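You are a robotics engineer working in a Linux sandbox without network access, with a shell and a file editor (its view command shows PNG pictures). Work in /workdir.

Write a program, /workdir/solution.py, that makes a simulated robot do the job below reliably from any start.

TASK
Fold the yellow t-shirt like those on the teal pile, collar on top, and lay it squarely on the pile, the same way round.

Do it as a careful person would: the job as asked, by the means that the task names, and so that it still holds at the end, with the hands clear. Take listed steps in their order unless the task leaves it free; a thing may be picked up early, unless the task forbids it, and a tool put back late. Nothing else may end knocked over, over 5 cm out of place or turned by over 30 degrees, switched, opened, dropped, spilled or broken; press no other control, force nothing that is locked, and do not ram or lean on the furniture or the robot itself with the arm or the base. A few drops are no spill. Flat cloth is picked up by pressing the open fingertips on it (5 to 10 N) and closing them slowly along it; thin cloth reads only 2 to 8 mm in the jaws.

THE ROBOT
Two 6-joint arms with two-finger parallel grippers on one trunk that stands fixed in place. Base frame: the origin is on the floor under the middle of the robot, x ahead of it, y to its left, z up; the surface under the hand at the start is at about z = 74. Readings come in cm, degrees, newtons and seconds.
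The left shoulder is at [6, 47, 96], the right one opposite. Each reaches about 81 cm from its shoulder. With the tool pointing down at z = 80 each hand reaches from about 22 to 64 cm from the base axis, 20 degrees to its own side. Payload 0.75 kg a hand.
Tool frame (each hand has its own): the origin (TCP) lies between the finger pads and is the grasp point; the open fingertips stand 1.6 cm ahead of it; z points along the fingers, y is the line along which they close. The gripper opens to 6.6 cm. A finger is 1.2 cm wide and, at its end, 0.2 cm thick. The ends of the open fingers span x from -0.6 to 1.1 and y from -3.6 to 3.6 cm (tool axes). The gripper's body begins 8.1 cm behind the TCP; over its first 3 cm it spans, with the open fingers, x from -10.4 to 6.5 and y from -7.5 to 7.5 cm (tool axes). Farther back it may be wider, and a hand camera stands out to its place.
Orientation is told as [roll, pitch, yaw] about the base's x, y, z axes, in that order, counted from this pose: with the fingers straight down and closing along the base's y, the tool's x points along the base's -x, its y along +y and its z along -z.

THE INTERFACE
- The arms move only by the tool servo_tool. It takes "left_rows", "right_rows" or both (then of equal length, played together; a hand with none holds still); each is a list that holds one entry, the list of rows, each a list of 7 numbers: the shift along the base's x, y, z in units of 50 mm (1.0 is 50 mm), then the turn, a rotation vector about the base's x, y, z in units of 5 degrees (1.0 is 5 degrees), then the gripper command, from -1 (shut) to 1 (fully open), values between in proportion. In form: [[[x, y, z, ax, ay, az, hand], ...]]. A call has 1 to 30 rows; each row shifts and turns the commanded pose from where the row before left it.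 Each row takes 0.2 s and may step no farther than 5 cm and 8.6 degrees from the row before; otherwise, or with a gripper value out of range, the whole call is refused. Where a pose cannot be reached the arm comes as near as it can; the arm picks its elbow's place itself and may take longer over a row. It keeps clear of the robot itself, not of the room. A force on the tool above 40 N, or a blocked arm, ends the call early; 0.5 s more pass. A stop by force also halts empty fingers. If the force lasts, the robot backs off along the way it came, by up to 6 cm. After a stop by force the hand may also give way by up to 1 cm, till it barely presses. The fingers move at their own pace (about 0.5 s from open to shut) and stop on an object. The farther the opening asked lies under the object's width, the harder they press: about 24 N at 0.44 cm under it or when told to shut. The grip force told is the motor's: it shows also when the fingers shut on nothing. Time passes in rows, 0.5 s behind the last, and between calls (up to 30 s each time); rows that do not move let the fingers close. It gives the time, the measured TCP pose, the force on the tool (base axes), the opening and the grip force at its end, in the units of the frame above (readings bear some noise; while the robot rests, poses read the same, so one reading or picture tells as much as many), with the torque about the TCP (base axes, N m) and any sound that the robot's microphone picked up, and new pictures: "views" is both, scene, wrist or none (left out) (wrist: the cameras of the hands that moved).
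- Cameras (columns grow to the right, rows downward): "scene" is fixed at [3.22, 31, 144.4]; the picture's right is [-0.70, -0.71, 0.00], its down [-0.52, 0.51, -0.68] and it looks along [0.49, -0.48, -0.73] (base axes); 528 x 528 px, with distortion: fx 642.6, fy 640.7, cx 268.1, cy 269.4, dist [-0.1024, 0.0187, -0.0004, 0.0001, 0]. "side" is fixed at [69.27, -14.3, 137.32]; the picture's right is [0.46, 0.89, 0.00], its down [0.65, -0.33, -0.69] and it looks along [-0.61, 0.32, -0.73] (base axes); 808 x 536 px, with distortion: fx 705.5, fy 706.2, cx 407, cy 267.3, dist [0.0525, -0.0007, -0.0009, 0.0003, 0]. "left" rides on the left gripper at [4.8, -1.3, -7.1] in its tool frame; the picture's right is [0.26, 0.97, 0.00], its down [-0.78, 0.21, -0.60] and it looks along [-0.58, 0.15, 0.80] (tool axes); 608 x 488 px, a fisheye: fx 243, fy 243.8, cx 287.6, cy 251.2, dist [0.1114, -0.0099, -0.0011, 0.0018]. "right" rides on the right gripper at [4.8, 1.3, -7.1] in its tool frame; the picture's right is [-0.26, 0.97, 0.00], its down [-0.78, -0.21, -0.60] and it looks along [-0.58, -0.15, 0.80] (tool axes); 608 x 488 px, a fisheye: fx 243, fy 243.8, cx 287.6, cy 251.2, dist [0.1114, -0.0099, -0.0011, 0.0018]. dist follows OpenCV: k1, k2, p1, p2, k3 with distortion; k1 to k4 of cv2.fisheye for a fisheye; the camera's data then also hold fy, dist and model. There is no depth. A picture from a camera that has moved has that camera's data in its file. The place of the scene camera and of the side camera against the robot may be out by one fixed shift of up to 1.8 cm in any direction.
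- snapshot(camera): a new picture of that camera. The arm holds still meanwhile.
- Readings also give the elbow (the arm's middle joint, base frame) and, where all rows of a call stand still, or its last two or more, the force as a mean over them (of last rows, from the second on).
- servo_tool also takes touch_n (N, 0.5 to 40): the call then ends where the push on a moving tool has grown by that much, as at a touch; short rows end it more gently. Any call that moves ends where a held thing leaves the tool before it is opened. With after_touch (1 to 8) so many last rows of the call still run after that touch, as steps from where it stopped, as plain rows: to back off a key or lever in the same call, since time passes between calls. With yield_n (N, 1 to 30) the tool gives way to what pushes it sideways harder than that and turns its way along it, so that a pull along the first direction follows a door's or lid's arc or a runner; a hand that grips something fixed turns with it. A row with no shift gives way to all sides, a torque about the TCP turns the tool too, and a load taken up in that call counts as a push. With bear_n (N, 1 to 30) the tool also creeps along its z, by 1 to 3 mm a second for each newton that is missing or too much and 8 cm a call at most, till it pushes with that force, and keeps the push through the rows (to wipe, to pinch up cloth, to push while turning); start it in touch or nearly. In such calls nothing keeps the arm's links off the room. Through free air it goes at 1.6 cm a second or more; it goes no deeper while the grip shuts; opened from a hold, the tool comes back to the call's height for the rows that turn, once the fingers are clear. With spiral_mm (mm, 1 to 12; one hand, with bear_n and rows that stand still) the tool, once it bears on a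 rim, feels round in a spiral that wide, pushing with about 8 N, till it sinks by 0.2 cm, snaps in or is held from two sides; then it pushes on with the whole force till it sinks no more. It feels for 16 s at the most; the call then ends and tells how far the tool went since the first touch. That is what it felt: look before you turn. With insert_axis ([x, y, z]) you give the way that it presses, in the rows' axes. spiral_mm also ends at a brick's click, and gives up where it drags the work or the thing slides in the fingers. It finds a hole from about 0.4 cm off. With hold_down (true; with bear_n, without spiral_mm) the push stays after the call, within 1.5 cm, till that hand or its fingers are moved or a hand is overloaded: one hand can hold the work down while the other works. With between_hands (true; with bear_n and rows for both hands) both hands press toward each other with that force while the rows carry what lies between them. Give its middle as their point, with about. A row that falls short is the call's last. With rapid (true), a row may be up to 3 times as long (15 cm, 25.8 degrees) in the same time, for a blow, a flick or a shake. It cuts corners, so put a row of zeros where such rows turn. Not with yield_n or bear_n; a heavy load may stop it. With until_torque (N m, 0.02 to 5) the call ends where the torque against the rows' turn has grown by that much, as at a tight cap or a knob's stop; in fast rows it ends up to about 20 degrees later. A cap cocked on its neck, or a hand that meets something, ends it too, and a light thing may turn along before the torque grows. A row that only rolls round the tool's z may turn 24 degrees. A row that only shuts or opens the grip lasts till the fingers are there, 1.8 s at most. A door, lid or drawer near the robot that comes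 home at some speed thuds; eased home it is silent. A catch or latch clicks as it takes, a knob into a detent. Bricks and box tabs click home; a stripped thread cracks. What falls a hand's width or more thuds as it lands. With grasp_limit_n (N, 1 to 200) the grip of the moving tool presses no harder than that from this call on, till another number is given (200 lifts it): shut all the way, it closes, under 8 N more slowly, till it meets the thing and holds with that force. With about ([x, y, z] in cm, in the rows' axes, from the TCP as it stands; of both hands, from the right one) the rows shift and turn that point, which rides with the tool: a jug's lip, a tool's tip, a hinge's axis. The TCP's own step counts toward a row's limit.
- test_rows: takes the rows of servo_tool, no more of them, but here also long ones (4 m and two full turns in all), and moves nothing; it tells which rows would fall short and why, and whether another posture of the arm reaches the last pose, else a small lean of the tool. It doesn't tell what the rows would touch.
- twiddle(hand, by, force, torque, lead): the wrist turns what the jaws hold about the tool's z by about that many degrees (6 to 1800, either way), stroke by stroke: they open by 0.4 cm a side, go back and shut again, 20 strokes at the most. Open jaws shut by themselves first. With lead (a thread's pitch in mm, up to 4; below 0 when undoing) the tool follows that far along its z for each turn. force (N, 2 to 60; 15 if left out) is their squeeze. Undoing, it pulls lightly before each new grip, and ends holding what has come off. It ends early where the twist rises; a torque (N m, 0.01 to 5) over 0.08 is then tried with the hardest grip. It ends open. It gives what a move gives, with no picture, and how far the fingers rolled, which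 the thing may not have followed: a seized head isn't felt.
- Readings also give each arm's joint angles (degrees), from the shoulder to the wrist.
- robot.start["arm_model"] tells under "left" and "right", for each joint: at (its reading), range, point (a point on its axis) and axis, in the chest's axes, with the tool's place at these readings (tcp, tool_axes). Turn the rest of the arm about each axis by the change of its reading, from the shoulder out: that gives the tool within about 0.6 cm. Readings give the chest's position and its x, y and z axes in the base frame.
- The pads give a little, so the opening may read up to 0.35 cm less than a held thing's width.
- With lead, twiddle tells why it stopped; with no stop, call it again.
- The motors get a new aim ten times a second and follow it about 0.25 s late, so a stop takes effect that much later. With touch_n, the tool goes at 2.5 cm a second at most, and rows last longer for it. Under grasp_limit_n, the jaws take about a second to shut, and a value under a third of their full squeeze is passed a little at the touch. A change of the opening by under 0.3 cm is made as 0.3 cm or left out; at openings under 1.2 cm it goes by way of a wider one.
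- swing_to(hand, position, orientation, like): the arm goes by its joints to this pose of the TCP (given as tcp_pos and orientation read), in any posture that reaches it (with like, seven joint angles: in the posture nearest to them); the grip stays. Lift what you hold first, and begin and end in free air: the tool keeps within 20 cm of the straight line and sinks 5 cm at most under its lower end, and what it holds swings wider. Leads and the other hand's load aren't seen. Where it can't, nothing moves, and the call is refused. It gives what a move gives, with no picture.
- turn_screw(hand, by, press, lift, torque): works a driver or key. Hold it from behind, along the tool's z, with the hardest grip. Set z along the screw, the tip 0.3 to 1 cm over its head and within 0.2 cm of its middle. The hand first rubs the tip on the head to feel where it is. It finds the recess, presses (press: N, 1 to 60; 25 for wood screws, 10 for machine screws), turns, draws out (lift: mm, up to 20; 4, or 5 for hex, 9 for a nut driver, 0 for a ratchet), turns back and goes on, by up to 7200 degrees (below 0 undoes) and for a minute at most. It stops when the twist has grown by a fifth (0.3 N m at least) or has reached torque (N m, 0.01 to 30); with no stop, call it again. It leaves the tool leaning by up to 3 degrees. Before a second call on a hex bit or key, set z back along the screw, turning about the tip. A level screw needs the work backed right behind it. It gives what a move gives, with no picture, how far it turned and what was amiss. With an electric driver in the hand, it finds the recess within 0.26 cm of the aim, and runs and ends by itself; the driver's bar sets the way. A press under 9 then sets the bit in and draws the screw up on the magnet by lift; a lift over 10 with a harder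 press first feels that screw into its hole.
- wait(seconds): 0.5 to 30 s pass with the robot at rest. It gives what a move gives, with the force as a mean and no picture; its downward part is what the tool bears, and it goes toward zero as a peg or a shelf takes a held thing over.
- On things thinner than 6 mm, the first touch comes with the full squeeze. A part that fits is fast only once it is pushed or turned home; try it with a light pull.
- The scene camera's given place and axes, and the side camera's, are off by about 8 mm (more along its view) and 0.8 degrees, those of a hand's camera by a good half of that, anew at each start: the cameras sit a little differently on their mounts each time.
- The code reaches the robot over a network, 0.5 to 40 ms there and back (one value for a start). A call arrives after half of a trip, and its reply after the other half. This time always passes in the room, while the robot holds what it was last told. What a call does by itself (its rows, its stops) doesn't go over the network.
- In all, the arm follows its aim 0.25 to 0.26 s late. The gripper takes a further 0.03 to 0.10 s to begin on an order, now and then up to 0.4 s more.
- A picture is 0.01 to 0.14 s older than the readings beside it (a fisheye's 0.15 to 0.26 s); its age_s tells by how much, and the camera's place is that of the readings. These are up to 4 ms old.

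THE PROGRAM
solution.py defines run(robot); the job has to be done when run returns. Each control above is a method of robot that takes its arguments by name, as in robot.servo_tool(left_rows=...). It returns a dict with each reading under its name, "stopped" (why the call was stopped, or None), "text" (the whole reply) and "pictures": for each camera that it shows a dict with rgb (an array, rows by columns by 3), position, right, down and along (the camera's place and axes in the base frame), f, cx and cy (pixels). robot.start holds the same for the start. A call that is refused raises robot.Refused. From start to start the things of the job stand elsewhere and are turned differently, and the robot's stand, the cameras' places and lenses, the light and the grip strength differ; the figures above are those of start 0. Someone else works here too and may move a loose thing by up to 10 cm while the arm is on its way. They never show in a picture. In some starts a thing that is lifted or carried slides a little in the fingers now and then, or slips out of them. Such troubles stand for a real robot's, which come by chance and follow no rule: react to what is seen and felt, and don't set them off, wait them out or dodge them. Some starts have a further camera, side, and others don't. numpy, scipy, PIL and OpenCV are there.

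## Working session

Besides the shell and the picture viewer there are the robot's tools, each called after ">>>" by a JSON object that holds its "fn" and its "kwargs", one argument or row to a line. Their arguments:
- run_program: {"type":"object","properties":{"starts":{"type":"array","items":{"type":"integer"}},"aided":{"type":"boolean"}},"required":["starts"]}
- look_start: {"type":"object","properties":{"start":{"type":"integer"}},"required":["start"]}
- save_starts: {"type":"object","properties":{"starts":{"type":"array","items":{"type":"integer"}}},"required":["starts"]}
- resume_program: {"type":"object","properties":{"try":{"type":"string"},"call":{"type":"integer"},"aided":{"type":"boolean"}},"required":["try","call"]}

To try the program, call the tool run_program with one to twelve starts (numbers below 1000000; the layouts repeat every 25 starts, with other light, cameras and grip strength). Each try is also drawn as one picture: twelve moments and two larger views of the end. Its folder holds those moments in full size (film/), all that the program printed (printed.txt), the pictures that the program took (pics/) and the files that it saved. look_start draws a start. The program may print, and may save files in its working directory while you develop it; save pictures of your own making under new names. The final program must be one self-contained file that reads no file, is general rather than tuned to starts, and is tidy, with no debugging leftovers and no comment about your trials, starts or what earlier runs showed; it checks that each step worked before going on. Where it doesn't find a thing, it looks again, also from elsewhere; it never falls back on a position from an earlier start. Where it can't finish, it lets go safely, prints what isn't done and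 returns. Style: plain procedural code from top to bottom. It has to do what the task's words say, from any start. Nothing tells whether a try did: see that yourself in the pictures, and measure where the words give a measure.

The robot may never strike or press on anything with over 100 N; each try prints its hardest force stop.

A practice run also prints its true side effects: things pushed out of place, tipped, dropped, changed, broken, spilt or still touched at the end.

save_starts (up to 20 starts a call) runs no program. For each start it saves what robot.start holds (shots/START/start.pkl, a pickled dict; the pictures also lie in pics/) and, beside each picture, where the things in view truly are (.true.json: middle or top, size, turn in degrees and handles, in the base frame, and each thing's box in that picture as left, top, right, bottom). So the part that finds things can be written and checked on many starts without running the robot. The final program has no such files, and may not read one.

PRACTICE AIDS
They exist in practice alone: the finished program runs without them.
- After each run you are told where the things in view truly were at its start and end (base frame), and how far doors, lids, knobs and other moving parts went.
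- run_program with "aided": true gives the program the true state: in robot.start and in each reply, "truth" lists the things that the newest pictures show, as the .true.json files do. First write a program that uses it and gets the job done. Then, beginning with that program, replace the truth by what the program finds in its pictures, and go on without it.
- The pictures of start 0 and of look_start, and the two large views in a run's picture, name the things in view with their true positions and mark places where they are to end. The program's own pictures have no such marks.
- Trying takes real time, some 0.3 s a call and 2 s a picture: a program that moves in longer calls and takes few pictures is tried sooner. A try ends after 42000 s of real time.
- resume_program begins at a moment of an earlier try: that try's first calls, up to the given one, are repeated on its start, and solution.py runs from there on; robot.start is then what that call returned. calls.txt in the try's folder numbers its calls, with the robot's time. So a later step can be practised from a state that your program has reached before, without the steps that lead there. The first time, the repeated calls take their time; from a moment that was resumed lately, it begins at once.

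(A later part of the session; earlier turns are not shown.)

```bash
cd /workdir && grep -E "HELD|STEP" runs/032_start106/log.txt | cut -c1-130; grep -A12 "PILE {'frame': array(\[ 39.88" runs/031_start106/log.txt | grep -c . ; sed -n '236,262p' runs/031_start106/log.txt | sed -E 's/real=[0-9]+ //; s/ +/ /g' | cut -c1-125 | tail -14; ls runs/032_start106/peek* | head -30 | tr '\n' ' '
```

```text
HELD {'left': (0.56, [43.6, -0.2]), 'right': (0.24, [53.8, -7.6])}
STEP 0 side [16.34 11.27] 0.6 [([40.4, -22.6], 31.0), ([39.6, -22.6], 32.0)]
STEP 0 scene [16.34 11.27] 0.6 [([40.4, -22.6], 31.0), ([39.6, -22.6], 32.0)]
STEP 0 right [16.34 11.27] 0.6 [([40.4, -22.6], 31.0), ([39.6, -22.6], 32.0)]
STEP 1 side [17.29  6.41] 1.5 [([39.6, -22.6], 32.0), ([40.4, -22.6], 31.0)]
STEP 1 scene [17.29  6.41] 1.5 [([39.6, -22.6], 32.0), ([40.4, -22.6], 31.0)]
STEP 1 right [17.29  6.41] 1.5 [([39.6, -22.6], 32.0), ([40.4, -22.6], 31.0)]
STEP 2 side [15.29  6.44] 3.2 [([39.6, -22.6], 32.0), ([40.4, -22.6], 31.0)]
STEP 2 scene [15.29  6.44] 3.2 [([39.6, -22.6], 32.0), ([40.4, -22.6], 31.0)]
STEP 2 right [15.29  6.44] 3.2 [([39.6, -22.6], 32.0), ([40.4, -22.6], 31.0)]
STEP 3 side [13.29  6.47] 5.0 [([39.6, -22.6], 32.0), ([40.4, -22.6], 31.0)]
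STEP 3 scene [13.29  6.47] 5.0 [([39.6, -22.6], 32.0), ([40.4, -22.6], 31.0)]
STEP 3 right [13.29  6.47] 5.0 [([39.6, -22.6], 32.0), ([40.4, -22.6], 31.0)]
STEP 4 side [9.79 6.53] 5.5 [([39.6, -22.6], 32.0), ([40.4, -22.6], 31.0)]
STEP 4 scene [9.79 6.53] 5.5 [([39.6, -22.6], 32.0), ([40.4, -22.6], 31.0)]
STEP 4 right [9.79 6.53] 5.5 [([39.6, -22.6], 32.0), ([40.4, -22.6], 31.0)]
STEP 5 side [6.29 6.58] 6.0 [([39.6, -22.6], 32.0), ([40.4, -22.6], 31.0)]
STEP 5 scene [6.29 6.58] 6.0 [([39.6, -22.6], 32.0), ([40.4, -22.6], 31.0)]
STEP 5 right [6.29 6.58] 6.0 [([39.6, -22.6], 32.0), ([40.4, -22.6], 31.0)]
STEP 6 side [2.79 6.64] 6.0 [([39.5, -22.7], 32.0), ([40.4, -22.6], 31.0)]
STEP 6 scene [2.79 6.64] 6.0 [([39.5, -22.7], 32.0), ([40.4, -22.6], 31.0)]
STEP 6 right [2.79 6.64] 6.0 [([39.5, -22.7], 32.0), ([40.4, -22.6], 31.0)]
STEP 7 side [-0.71  6.69] 6.0 [([39.2, -22.9], 33.0), ([40.4, -22.6], 31.0)]
STEP 7 scene [-0.71  6.69] 6.0 [([39.2, -22.9], 33.0), ([40.4, -22.6], 31.0)]
STEP 7 right [-0.71  6.69] 6.0 [([39.2, -22.9], 33.0), ([40.4, -22.6], 31.0)]
STEP 8 side [-3.81  6.74] 4.5 [([39.2, -22.9], 33.0), ([40.4, -22.6], 31.0)]
STEP 8 scene [-3.81  6.74] 4.5 [([39.2, -22.9], 33.0), ([40.4, -22.6], 31.0)]
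STEP 8 right [-3.81  6.74] 4.5 [([39.2, -22.9], 33.0), ([40.4, -22.6], 31.0)]
STEP 9 side [-6.91  6.79] 3.0 [([39.2, -22.9], 33.0), ([40.4, -22.6], 31.0)]
STEP 9 scene [-6.91  6.79] 3.0 [([39.2, -22.9], 33.0), ([40.4, -22.6], 31.0)]
STEP 9 right [-6.91  6.79] 3.0 [([39.2, -22.9], 33.0), ([40.4, -22.6], 31.0)]
STEP 10 side [-8.41  6.82] 2.4 [([39.2, -22.9], 33.0), ([40.4, -22.6], 31.0)]
STEP 10 scene [-8.41  6.82] 2.4 [([39.2, -22.9], 33.0), ([40.4, -22.6], 31.0)]
STEP 10 right [-8.41  6.82] 2.4 [([39.2, -22.9], 33.0), ([40.4, -22.6], 31.0)]
STEP 11 side [-9.91  6.84] 1.8 [([39.2, -22.9], 33.0), ([40.4, -22.6], 31.0)]
STEP 11 scene [-9.91  6.84] 1.8 [([39.2, -22.9], 33.0), ([40.4, -22.6], 31.0)]
STEP 11 right [-9.91  6.84] 1.8 [([39.2, -22.9], 33.0), ([40.4, -22.6], 31.0)]
13
#171 t=237.4 l [ 41. 0.1 74.9 -82.6 15. 0. 4.6] d=[0.1 0.1 0.2] F=[-4.8, 6.6, 5.0] o=4.64 g=0.0 
#171 t=237.4 r [ 53.8 -10. 74.9 7.4 9. 0. 4.6] d=[0.1 0.1 0.6] F=[-9.2, -6.7, 4.5] o=4.6 g=0.0 
#172 t=238.9 l [ 41. 0.1 74.9 -82.6 15. 0. 4.6] d=[ 0.2 -0.1 0. ] F=[-3.6, 4.7, 6.4] o=4.64 g=0.0 bear
#172 t=238.9 r [ 53.8 -10. 74.9 7.4 9. 0. 4.6] d=[0.3 0.3 0.5] F=[-7.8, -7.4, 7.8] o=4.6 g=0.0 bear
#173 t=240.9 l [ 41. 0.1 74.9 -82.6 15. 0. 4.6] d=[ 2.1 -0.4 -0. ] F=[-6.6, 5.8, 8.5] o=0.56 g=3.8 bear
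#173 t=240.9 r [ 53.8 -10. 74.9 7.4 9. 0. 4.6] d=[0.5 2.3 0.5] F=[-9.5, -9.4, 8.3] o=0.4 g=33.0 bear
#174 t=241.8 l [ 43.5 -0.4 78. -82.6 15. 0. 0. ] d=[ 0.3 0.8 -1. ] F=[-1.9, 1.2, -2.6] o=0.56 g=3.8 
#174 t=241.8 r [53.8 -7.8 78. 7.4 9. 0. 0. ] d=[-0.7 0. -1.6] F=[10.3, 8.4, -2.2] o=0.36 g=33.5 
HELD {'left': (0.56, [43.5, 0.0]), 'right': (0.36, [53.8, -7.5])}
#175 t=247.3 l [ 27.9 -22.3 80. -101.8 15. 0. 0. ] d=[ 0.3 -0.1 0.1] F=[-2.7, 8.6, 3.4] o=0.36 g=32.7 
#175 t=247.3 r [ 35.7 -33.7 80. -11.8 0. 0. 0. ] d=[0.3 0.4 1.2] F=[5.1, 3.2, -2.7] o=0.36 g=32.6 
 truth held 176 {'centre': [38.2, -23.6, 79.2], 'top_z': 81.9, 'own_corners': [[46.9, -14.3, 78.2], [51.2, -21.0, 76.8], [34.
 teal [([36.0, -25.3], 37.0), ([37.8, -24.4], 35.0)]
#177 t=249.0 l [ 26. -21.6 87. -101.8 15. 0. 2.6] d=[-0.1 0. -0.8] F=[-0.1, 0.7, -1.8] o=2.64 g=0.0 
runs/032_start106/peek_00_right.jpg runs/032_start106/peek_00_scene.jpg runs/032_start106/peek_00_side.jpg runs/032_start106/peek_01_right.jpg runs/032_start106/peek_01_scene.jpg runs/032_start106/peek_01_side.jpg runs/032_start106/peek_02_right.jpg runs/032_start106/peek_02_scene.jpg runs/032_start106/peek_02_side.jpg runs/032_start106/peek_03_right.jpg runs/032_start106/peek_03_scene.jpg runs/032_start106/peek_03_side.jpg runs/032_start106/peek_04_right.jpg runs/032_start106/peek_04_scene.jpg runs/032_start106/peek_04_side.jpg runs/032_start106/peek_05_right.jpg runs/032_start106/peek_05_scene.jpg runs/032_start106/peek_05_side.jpg runs/032_start106/peek_06_right.jpg runs/032_start106/peek_06_scene.jpg runs/032_start106/peek_06_side.jpg runs/032_start106/peek_07_right.jpg runs/032_start106/peek_07_scene.jpg runs/032_start106/peek_07_side.jpg runs/032_start106/peek_08_right.jpg runs/032_start106/peek_08_scene.jpg runs/032_start106/peek_08_side.jpg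 runs/032_start106/peek_09_right.jpg runs/032_start106/peek_09_scene.jpg runs/032_start106/peek_09_side.jpg 
```

```bash
cd /workdir && python3 - <<'E'
import cv2,numpy as np
ims=[cv2.imread(f'runs/032_start106/peek_{i:02d}_side.jpg') for i in (1,3,5,6,7,8,9,11)]
print(ims[0].shape)
ims=[cv2.resize(i,None,fx=420/i.shape[1],fy=420/i.shape[1],interpolation=cv2.INTER_AREA) for i in ims]
cv2.imwrite('/tmp/m.png',np.vstack([np.hstack(ims[:4]),np.hstack(ims[4:])]))
E
```

```text
(536, 808, 3)
```

View /tmp/m.png

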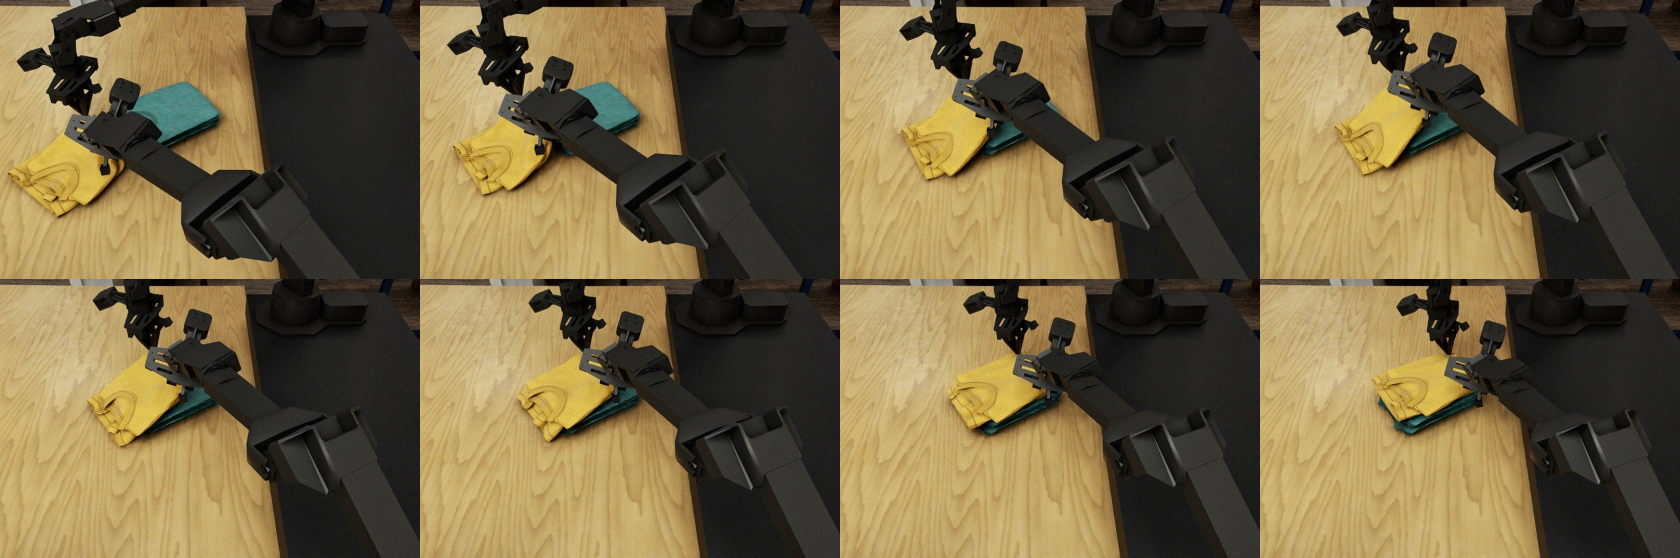

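```bash
cd /workdir && cat dev/build.sh && wc -l src/*.py
```

```text
#!/bin/sh
# build.sh overlay.py : dev build;  build.sh : final build
cd /workdir; cat src/[a-z]_*.py > solution.py
[ -n "$1" ] && cat dev/hooks.py "$1" >> solution.py
python3 -c "import ast;ast.parse(open('/workdir/solution.py').read())" && wc -l solution.py
  218 src/a_arm.py
  281 src/b_see.py
  385 src/c_fold.py
  276 src/d_pile.py
 1160 total
```

```bash
cd /workdir && cat src/a_arm.py
```

```text
"""Fold the yellow t-shirt like those on the teal pile and lay it on the pile.

Lengths are in cm and angles in degrees. A hand's place is seven numbers: the fingertips' x, y, z,
the heading, the lean of the fingers towards it, their tilt along the closing line, and the opening.
"""
import re

import cv2
import numpy as np
from scipy.optimize import least_squares
from scipy.spatial.transform import Rotation

HANDS = ('left', 'right')
SIDE = {'left': 1, 'right': -1}
TABLE = 74.0
FULL_OPENING = 6.6
TIP = 1.6                      # fingertips ahead of the TCP
WRIST = 21.6                   # wrist centre behind the fingertips
WRIST_REACH = 58.0             # of the wrist centre from the shoulder
ARM_LENGTH = 60.6
LOWEST_UPPER_ARM = 12.5
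MOST_LEAN = 47
DOWN = np.diag([-1.0, 1.0, -1.0])
JOINTS = [0, 1, 3, 4, 5, 6]    # the readings that belong to a joint
DROOP = np.array([0.0, 0.45, 0.35, 0.0, 0.0, 0.0])       # a joint settles this far past its command
FRICTION = np.array([0.12, 1.0, 0.55, 0.2, 0.3, 0.0])    # and trails it by this much
# Spread of an arm's flaws: camera turn (3) and shift (3), joint offsets (6), sag of three joints.
FLAW_SPREAD = np.array([0.5] * 3 + [0.6] * 3 + [1.5] * 3 + [3.0] * 3 + [1.0] * 3)


# ---------------------------------------------------------------- the arms

def turn(vector):
    return Rotation.from_rotvec(vector, degrees=True).as_matrix()


def turn_between(old, new):
    return Rotation.from_matrix(new @ old.T).as_rotvec(degrees=True)


def direction(angle):
    return np.array([np.cos(np.radians(angle)), np.sin(np.radians(angle))])


def bearing(vector):
    return np.degrees(np.arctan2(vector[1], vector[0]))


def read_pose(reading, hand):
    axes = Rotation.from_euler('xyz', reading[hand + '_orientation'], degrees=True).as_matrix() @ DOWN
    return np.array(reading[hand + '_tcp_pos']), axes


def read_joints(reading, hand):
    return np.array(reading[hand + '_joint angles'])[JOINTS]


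def make_arm(start, hand):
    model = start['arm_model'][hand]
    chest = np.array(start['chest position'])
    axes = np.array(model['axis'])[JOINTS]
    tcp, tool = read_pose(start, hand)
    return {'at': np.array(model['at'])[JOINTS], 'range': np.array(model['range'])[JOINTS],
            'points': np.array(model['point'])[JOINTS] + chest,
            'axes': axes / np.linalg.norm(axes, axis=1)[:, None], 'tcp': tcp, 'tool': tool,
            'flaws': np.zeros(len(FLAW_SPREAD)), 'trail': np.zeros(6), 'yellow limits': [],
            'place': np.r_[tcp + TIP * tool[:, 2], 0, 0, 0, FULL_OPENING]}


def chain(arm, joints):
    """The TCP, the tool's axes, and for each joint its axis and the TCP's motion per radian."""
    rotation, shift, axes, points = np.eye(3), np.zeros(3), [], []
    for axis, point, step in zip(arm['axes'], arm['points'], turn(arm['axes'] * (joints - arm['at'])[:, None])):
        axes.append(rotation @ axis)
        points.append(rotation @ point + shift)
        shift = shift + rotation @ (point - step @ point)
        rotation = rotation @ step
    tcp = rotation @ arm['tcp'] + shift
    return tcp, rotation @ arm['tool'], np.array(axes), np.cross(axes, tcp - np.array(points))


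def joint_error(flaws, motion):
    """How far the joints truly stand from their readings."""
    error = flaws[6:12].copy()
    error[[1, 2, 4]] -= flaws[12:15] * motion[[1, 2, 4], 2] / [50, 30, 20]
    return error


def tool_axes(place):
    return Rotation.from_euler('ZYX', [place[3], -place[4], place[5]], degrees=True).as_matrix() @ DOWN


def within_reach(arm, tip, tool):
    """Whether the arm gets its fingertips there with the elbow bent and the shoulder short of its stop."""
    wrist = tip - WRIST * tool[:, 2] - arm['points'][1]
    span = np.linalg.norm(wrist)
    if span > WRIST_REACH:
        return False
    upper_arm = np.degrees(np.arcsin(wrist[2] / span) + np.arccos(span / ARM_LENGTH))
    return upper_arm + arm['flaws'][7] + 1.4 * arm['flaws'][12] > LOWEST_UPPER_ARM


def lean_to_reach(rig, hand, place):
    """The place, leaning along its heading as much as the arm needs to get there."""
    arm, place = rig[hand], np.array(place, float)
    away = np.sign(direction(place[3]) @ (place[:2] - arm['points'][1, :2]))
    while not within_reach(arm, place[:3], tool_axes(place)) and away * place[4] < MOST_LEAN:
        place[4] += 0.5 * away
    return place


def pose_at(arm, place):
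    """The TCP and the tool's axes at a place, leaning away from the shoulder if the arm needs it."""
    tool = tool_axes(place)
    step = turn(np.r_[0.5 * direction(bearing(place[:2] - arm['points'][1, :2]) - 90), 0])
    while not within_reach(arm, place[:3], tool) and tool[2, 2] < -0.6:
        tool = step @ tool
    return place[:3] - TIP * tool[:, 2], tool


def joints_for(arm, place, joints):
    """The joint readings, near the given ones, at which the hand truly is at this place."""
    goal, goal_tool = pose_at(arm, place)
    for _ in range(40):
        tcp, tool, axes, motion = chain(arm, joints)
        miss = np.r_[goal - tcp, 20 * np.radians(turn_between(tool, goal_tool))]
        if np.abs(miss).max() < 0.005:
            break
        slope = np.r_[motion.T, 20 * axes.T]
        step = np.degrees(np.linalg.solve(slope.T @ slope + 0.5 * np.eye(6), slope.T @ miss))
        joints = np.clip(joints + step * min(1, 10 / np.abs(step).max()), *(arm['range'] + [3, -3]).T)
    return joints - joint_error(arm['flaws'], motion)


def fingertips(rig, hand):
    """Where the fingertips truly are."""
    arm, joints = rig[hand], read_joints(rig['now'], hand)
    tcp, tool = chain(arm, joints + joint_error(arm['flaws'], chain(arm, joints)[3]))[:2]
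    return tcp + TIP * tool[:, 2]


def grip_command(opening):
    return float(np.clip(2 * opening / FULL_OPENING - 1, -1, 1))


def rows_along(rig, hand, places):
    """Rows that lead the hand from where it is through the places, allowing for droop and friction."""
    arm = rig[hand]
    joints = read_joints(rig['now'], hand)
    tcp, tool = chain(arm, joints - DROOP + FRICTION * arm['trail'])[:2]
    rows = []
    for place in places:
        ahead = joints_for(arm, place, joints)
        arm['trail'] = np.clip(arm['trail'] + (ahead - joints) / 0.3, -1, 1)
        next_tcp, next_tool = chain(arm, ahead - DROOP + FRICTION * arm['trail'])[:2]
        rows.append([*(next_tcp - tcp) / 5, *turn_between(tool, next_tool) / 5, grip_command(place[6])])
        joints, tcp, tool = ahead, next_tcp, next_tool
    return np.array(rows)


def play(rig, rows, **options):
    """Play each hand's rows in one call. Gives the number of rows that ran."""
    rig['now'] = rig['robot'].servo_tool(**{hand + '_rows': [r.tolist()] for hand, r in rows.items()}, **options)
    last = re.search(r'(?:out of reach[^\n]*?|stopped in )row (\d+)', rig['now']['text'])
    return int(last.group(1)) if last else len(next(iter(rows.values())))


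def hindered(reply):
    """Whether a call was stopped, or kept a hand well short of its aim."""
    short = max(map(float, re.findall(r'short by ([\d.]+) cm', reply['text'])), default=0)
    return bool(reply['stopped']) or 'the other arm' in reply['text'] or short > 2


def follow(rig, paths, pace, **options):
    """Lead each hand through its list of places, by at most pace cm a row. Gives how many of them were reached."""
    paths = {hand: np.array([rig[hand]['place'], *path], float) for hand, path in paths.items()}
    legs = np.array([np.diff(path, axis=0) for path in paths.values()])
    sizes = np.maximum(np.linalg.norm(legs[..., :3], axis=2) / pace, np.linalg.norm(legs[..., 3:6], axis=2) / 7.5)
    counts = np.maximum(np.ceil(sizes.max(axis=0)), 1).astype(int)
    places = {hand: np.concatenate([np.linspace(a, b, n + 1)[1:] for a, b, n in zip(path, path[1:], counts)])
              for hand, path in paths.items()}
    done = 0
    while done < counts.sum():
        rows = {hand: rows_along(rig, hand, way[done:done + 30]) for hand, way in places.items()}
        sizes = [np.maximum(np.linalg.norm(r[:, :3], axis=1) / 0.98, np.linalg.norm(r[:, 3:6], axis=1) / 1.7)
                 for r in rows.values()]
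        parts = np.clip(np.ceil(np.max(sizes, axis=0)), 1, 30).astype(int)
        ends = np.cumsum(parts)
        count = ends[ends <= 30][-1]
        rows = {hand: np.repeat(np.c_[r[:, :6] / parts[:, None], r[:, 6]], parts, axis=0)[:count]
                for hand, r in rows.items()}
        done += 1 + np.searchsorted(ends, play(rig, rows, **options))
        for hand, way in places.items():
            rig[hand]['place'] = way[done - 1]
        if hindered(rig['now']):
            settle(rig, places)
            return np.searchsorted(np.cumsum(counts), done)
    return len(counts)


def settle(rig, hands):
    """Take where the fingertips have got to as the place that the hands go on from."""
    for hand in hands:
        rig[hand]['place'] = np.r_[fingertips(rig, hand), rig[hand]['place'][3:]]


def move(rig, paths, pace=4.0, **options):
    """Follow the paths to their end."""
    if follow(rig, paths, pace, **options) < len(next(iter(paths.values()))):
        raise RuntimeError('an arm was stopped on its way')


def changed(place, **changes):
    """A copy of a place with some of its numbers set anew."""
    place = np.array(place, float)
    for name, value in changes.items():
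        place[('x', 'y', 'z', 'heading', 'lean', 'tilt', 'opening').index(name)] = value
    return place
```

```bash
cd /workdir && cat src/b_see.py
```

```text
# ---------------------------------------------------------------- the hand cameras

def colour_masks(rgb, limits):
    """Which pixels show yellow cloth, bare wood and teal cloth. The first pictures add to the limits for yellow."""
    image = cv2.GaussianBlur(rgb.astype(np.float32), (0, 0), 1.0) + 3
    red, green, blue = np.moveaxis(np.log(image), 2, 0)
    warm = (image.max(axis=2) > 70) & (red - green > -0.03) & (red - blue > 0.15)
    yellowness = np.clip((2 * green - red - blue) * 200 + 60, 0, 255).astype(np.uint8)
    if len(limits) < 5 and warm.any():
        limits.append(cv2.threshold(yellowness[warm], 0, 255, cv2.THRESH_OTSU)[0])
    limit = np.median(limits or 255)
    masks = warm & (yellowness > limit), (image.max(axis=2) > 25) & (red - green < -0.2)
    yellow, teal = (~large_patches(~large_patches(mask, 300), 1000) for mask in masks)
    return yellow, warm & ~yellow & ~teal, teal


def large_patches(mask, least):
    mask = cv2.morphologyEx(mask.astype(np.uint8), cv2.MORPH_OPEN, np.ones((3, 3), np.uint8))
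    _, labels, stats, _ = cv2.connectedComponentsWithStats(mask)
    return (stats[:, cv2.CC_STAT_AREA] > least)[labels] & (mask > 0)


def border_pixels(inside, outside):
    """Pixels on the border of one mask, where it meets the other and nothing hides it."""
    hidden = cv2.morphologyEx((~inside & ~outside).astype(np.uint8), cv2.MORPH_OPEN, np.ones((3, 3), np.uint8))
    hidden[[0, -1]] = hidden[:, [0, -1]] = 1
    cross = cv2.getStructuringElement(cv2.MORPH_CROSS, (3, 3))
    border = cv2.morphologyEx(inside.astype(np.uint8), cv2.MORPH_GRADIENT, cross) > 0
    return np.argwhere(border & (cv2.dilate(hidden, np.ones((9, 9), np.uint8)) == 0))[:, ::-1].astype(float)


def pixel_rays(picture, pixels):
    """Unit rays, in the camera's own axes, through pixels of a fisheye picture."""
    flat = (pixels - [picture['cx'], picture['cy']]) / [picture['f'], picture['fy']]
    radius = np.linalg.norm(flat, axis=1) + 1e-9
    angle = radius.copy()
    for _ in range(20):
        angle = radius / np.polyval([*picture['dist'][::-1], 1], angle ** 2)
    return np.c_[flat * (np.sin(angle) / radius)[:, None], np.cos(angle)]


def take_view(rig, hand):
    picture = rig['robot'].snapshot(camera=hand)['pictures'][hand]
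    return make_view(rig, hand, picture, rig['now'])


def make_view(rig, hand, picture, reading):
    tcp, tool = read_pose(reading, hand)
    joints = read_joints(reading, hand)
    yellow, wood, teal = colour_masks(picture['rgb'], rig[hand]['yellow limits'])
    axes = np.array([picture['right'], picture['down'], picture['along']])
    view = {'hand': hand, 'picture': picture, 'joints': joints, 'motion': chain(rig[hand], joints)[3],
            'mount': (np.array(picture['position']) - tcp) @ tool, 'axes': axes @ tool,
            'yellow': yellow, 'wood': wood, 'teal': teal}
    for name, inside, outside in (('yellow', yellow, wood | teal), ('teal', teal, wood | yellow)):
        rays = pixel_rays(picture, border_pixels(inside, outside))
        view[name + ' rays'] = rays[rays @ axes[:, 2] < -0.4]
    return view


def camera_pose(rig, view, flaws=None):
    """The true place and axes (as rows) of the camera that took a view."""
    arm = rig[view['hand']]
    flaws = arm['flaws'] if flaws is None else flaws
    tcp, tool = chain(arm, view['joints'] + joint_error(flaws, view['motion']))[:2]
    return tcp + tool @ (view['mount'] + flaws[3:6]), view['axes'] @ (tool @ turn(flaws[:3])).T


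def on_level(camera, rays, height):
    """Where rays meet a level plane, and how many cm there a pixel's error makes."""
    origin, axes = camera
    rays = rays @ axes
    distance = (height - origin[2]) / rays[:, 2]
    return origin[:2] + rays[:, :2] * distance[:, None], distance / np.sqrt(np.abs(rays[:, 2])) / 243


def pixels_of(rig, view, points):
    origin, axes = camera_pose(rig, view)
    picture, local = view['picture'], (points - origin) @ axes.T
    radius = np.hypot(local[..., 0], local[..., 1]) + 1e-9
    angle = np.arctan2(radius, local[..., 2])
    scale = angle * np.polyval([*picture['dist'][::-1], 1], angle ** 2) / radius
    pixels = local[..., :2] * scale[..., None] * [picture['f'], picture['fy']] + [picture['cx'], picture['cy']]
    return pixels.astype(np.float32)


def share_of(rig, views, colour, points):
    """For each point, the share of the views seeing it in which it has the colour (nan if none does)."""
    votes = np.zeros((2, *points.shape[:-1]))
    for view in views:
        pixels = pixels_of(rig, view, points)
        for vote, mask in zip(votes, (view[colour], view['yellow'] | view['wood'] | view['teal'])):
            vote += cv2.remap(mask.astype(np.uint8), pixels, None, cv2.INTER_NEAREST)
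    return votes[0] / np.where(votes[1] > 0, votes[1], np.nan)


def patch_of(rig, views, colour, height):
    """The points, half a cm apart, of the largest patch of a colour on the table; None if there is none."""
    grid = np.stack(np.meshgrid(np.arange(12, 85, 0.5), np.arange(-75, 55, 0.5), [height], indexing='ij'), -1)[:, :, 0]
    mask = (np.nan_to_num(share_of(rig, views, colour, grid)) > 0.5).astype(np.uint8)
    count, labels, stats, _ = cv2.connectedComponentsWithStats(mask)
    if count < 2 or stats[1:, cv2.CC_STAT_AREA].max() < 600:
        return None
    return grid[labels == 1 + stats[1:, cv2.CC_STAT_AREA].argmax()][:, :2]


def to_table(frame, points):
    """Points given along and across a frame (x, y, angle), in the base frame."""
    points = np.asarray(points, float)
    return frame[:2] + points[..., :1] * direction(frame[2]) + points[..., 1:2] * direction(frame[2] + 90)


def to_frame(frame, points):
    return (points - frame[:2]) @ np.array([direction(frame[2]), direction(frame[2] + 90)]).T


def beyond(polygon, points):
    """Distance of points from a clockwise polygon's edge, positive outside."""
    sides = np.roll(polygon, -1, axis=0) - polygon
    offsets = points[:, None] - polygon
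    along = np.clip((offsets * sides).sum(axis=2) / ((sides ** 2).sum(axis=1) + 1e-9), 0, 1)
    offsets = offsets - along[..., None] * sides
    nearest = np.linalg.norm(offsets, axis=2).argmin(axis=1)
    offsets, sides = offsets[np.arange(len(points)), nearest], sides[nearest]
    return np.linalg.norm(offsets, axis=1) * np.sign(sides[:, 0] * offsets[:, 1] - sides[:, 1] * offsets[:, 0])


def robust_fit(misses, guess, spread):
    """The numbers near a guess that make the misses (in pixels) small, whatever a few stray ones say."""
    def cost(steps, scale):
        miss = misses(guess + steps * spread) / scale
        return np.r_[np.sign(miss) * np.sqrt(np.log1p(miss ** 2)) * scale / 1.5, steps]

    steps = np.zeros(len(guess))
    for scale in (15, 4, 1.5):
        steps = least_squares(cost, steps, args=(scale,), max_nfev=12).x
    return guess + steps * spread


def some(rays, count):
    return rays[::max(1, len(rays) // count)]


def edge_points(rig, views, colour, height):
    """Points on the edges of the cloth of a colour, and how far out each may be."""
    found = [on_level(camera_pose(rig, view), some(view[colour + ' rays'], 200), height) for view in views]
    points, grain = (np.concatenate(part) for part in zip(*found))
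    return points, grain + 0.1


def edge_near(rig, views, point, outward, height):
    """The point on the yellow cloth's edge that lies nearest to a given one along an outward direction."""
    steps = np.arange(-3, 3, 0.1)
    sideways = np.array([-outward[1], outward[0]]) * np.array([-0.3, 0, 0.3])[:, None, None]
    points = np.concatenate([point + steps[:, None] * outward + sideways, np.full((3, len(steps), 1), height)], axis=2)
    votes = np.nan_to_num(share_of(rig, views, 'yellow', points) - 0.5).sum(axis=0)
    return point + steps[np.argmax(np.cumsum(votes) - 0.02 * np.abs(steps))] * outward


# ---------------------------------------------------------------- the shirt

# Half the outline of a t-shirt, along it from the hem and across it from its middle.
HEM, ARMPIT, CUFF_LOW, CUFF_HIGH, SHOULDER, COLLAR = range(6)
HALF_SHIRT = np.array([[0, 16.9], [26.9, 16.9], [25.2, 20.8], [34.7, 26.8], [40.4, 17.2], [45.0, 6.1],
                       [46.0, 5.7], [44.6, 3.0], [44.35, 0]])
WAIST = 22.0
CLOTH = TABLE + 0.2
FINGER_CORNERS = np.array([[0.85, -3.33], [0.85, 3.33]])     # in the tool's x and y


def shirt_outline(half):
    return np.r_[half, half[-2::-1] * [1, -1]]


def rough_frame(patch, outline, angles):
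    """The frame, at one of the angles, in which an outline best covers a patch."""
    moments = cv2.moments(outline.astype(np.float32))
    middle = np.array([moments['m10'], moments['m01']]) / moments['m00']
    frames = [np.r_[patch.mean(axis=0) - to_table(np.array([0, 0, angle]), middle), angle] for angle in angles]
    return min(frames, key=lambda frame: np.maximum(beyond(outline, to_frame(frame, patch[::7])), 0).sum())


def finger_rays(views):
    """Rays to the two corners of the open fingertips that are nearest to the camera of these views."""
    view = views[0]
    bright = cv2.GaussianBlur(np.max([each['picture']['rgb'].max(axis=2) for each in views], axis=0), (0, 0), 0.7)
    rays = pixel_rays(view['picture'], np.argwhere(bright < 0.55 * np.percentile(bright, 80))[:, ::-1].astype(float))
    rays = rays[rays @ view['axes'][:, 2] > 0.5]
    x, y = on_level((view['mount'], view['axes']), rays, TIP)[0].T
    return rays[[np.argmax(np.where((side * y > 0) & (x < 4), x - 0.7 * np.abs(y), -np.inf)) for side in (-1, 1)]]


def calibrate(rig, views, frame):
    """Fit both arms' flaws and the flat shirt's frame and size to the views. Gives frame, half outline, miss."""
    rays = [some(view['yellow rays'], 60) for view in views]
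    own = {hand: [view for view in views if view['hand'] == hand] for hand in HANDS}
    corners = {hand: finger_rays(own[hand]) for hand in HANDS}

    def misses(numbers):
        flaws = dict(zip(HANDS, numbers[5:].reshape(2, -1)))
        found = [on_level(camera_pose(rig, view, flaws[view['hand']]), r, CLOTH) for view, r in zip(views, rays)]
        points, grain = (np.concatenate(part) for part in zip(*found))
        result = [beyond(shirt_outline(HALF_SHIRT * numbers[3:5]), to_frame(numbers, points)) / grain]
        for hand, (view, *_) in own.items():
            camera = view['mount'] + flaws[hand][3:6], view['axes'] @ turn(flaws[hand][:3]).T
            result += [(on_level(camera, corners[hand], TIP)[0] - FINGER_CORNERS).ravel() / 0.08] * 8
        return np.concatenate(result)

    guess = np.r_[frame, 1, 1, np.zeros(2 * len(FLAW_SPREAD))]
    numbers = robust_fit(misses, guess, np.r_[5, 5, 10, 0.01, 0.01, FLAW_SPREAD, FLAW_SPREAD])
    for hand, flaws in zip(HANDS, numbers[5:].reshape(2, -1)):
        rig[hand]['flaws'] = flaws
    return numbers[:3], HALF_SHIRT * numbers[3:5], np.percentile(np.abs(misses(numbers)), 75)


def look_from(rig, places):
    """Take each hand to its place and give what its camera sees there."""
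    move(rig, {hand: [place, place] for hand, place in places.items()})
    return [take_view(rig, hand) for hand in places]


def mirrored(x, y, z, heading, lean):
    """A place for the left hand and its mirror image for the right."""
    return {hand: np.array([x, side * y, z, side * heading, lean, 0, FULL_OPENING]) for hand, side in SIDE.items()}


SURVEY = [(34, 17, 100, 10, 10), (47, 15, 91, 35, 0), (54, 12, 92, -35, 30), (31, 13, 88, -70, 20),
          (30, 17, 94, 20, -10), (44, 15, 98, -15, 15)]


def survey(rig):
    """Look over the table, and measure the arms' flaws against the flat shirt. Gives the shirt and the views."""
    for offset in (0, 0, 12):
        views = [view for x, y, *more in SURVEY for view in look_from(rig, mirrored(x + offset / 2, y + offset, *more))]
        patch = patch_of(rig, views, 'yellow', CLOTH)
        if patch is None:
            continue
        frame, half, miss = calibrate(rig, views, rough_frame(patch, shirt_outline(HALF_SHIRT), range(-180, 180, 5)))
        if miss < 2.5:
            leftmost = to_table(frame, half[CUFF_HIGH])[1]
            return {'frame': frame, 'flat': half, 'half': half, 'folds': {}, 'leftmost': leftmost}, views
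    raise RuntimeError('the yellow shirt was not found lying flat')


def folded_outline(half, folds):
    """The shirt's outline with its sides folded in; folds gives a side's distance at hem, waist and shoulder."""
    halves = []
    for side in (1, -1):
        points = half
        if side in folds:
            near, middle, far = folds[side]
            shoulder = np.interp(far, half[[COLLAR, SHOULDER], 1], half[[COLLAR, SHOULDER], 0])
            points = np.r_[[[0, near], [WAIST, middle], [shoulder, far]], half[COLLAR:]]
        halves.append(points * [1, side])
    return np.r_[halves[0], halves[1][-2::-1]]


def locate_shirt(rig, views, shirt, frame):
    """Fit the shirt's frame, from a guess, its slack and its fold lines to the views. Gives them with the miss."""
    points, grain = edge_points(rig, views, 'yellow', CLOTH + 0.15 * len(shirt['folds']))

    def unpack(numbers):
        half, folds = shirt['flat'] * [numbers[3], 1], dict(zip(shirt['folds'], numbers[4:].reshape(-1, 3)))
        return {'frame': numbers[:3], 'half': half, 'folds': folds,
                'outline': to_table(numbers[:3], folded_outline(half, folds))}

    def misses(numbers):
        return beyond(unpack(numbers)['outline'], points) / grain

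    guess = np.r_[frame, 1, np.ravel(list(shirt['folds'].values()))]
    numbers = robust_fit(misses, guess, np.r_[5, 5, 10, 0.02, np.full(len(guess) - 4, 0.5)])
    return {**unpack(numbers), 'miss': np.percentile(np.abs(misses(numbers)), 75)}


def lies_as_seen(rig, views, colour, outline, height):
    """Whether the edges of a colour near the hands are where an outline on the table says."""
    points, grain = edge_points(rig, views, colour, height)
    near = grain < 0.22
    return near.sum() > 20 and np.percentile(np.abs(beyond(outline, points[near])), 60) < 1.6
```

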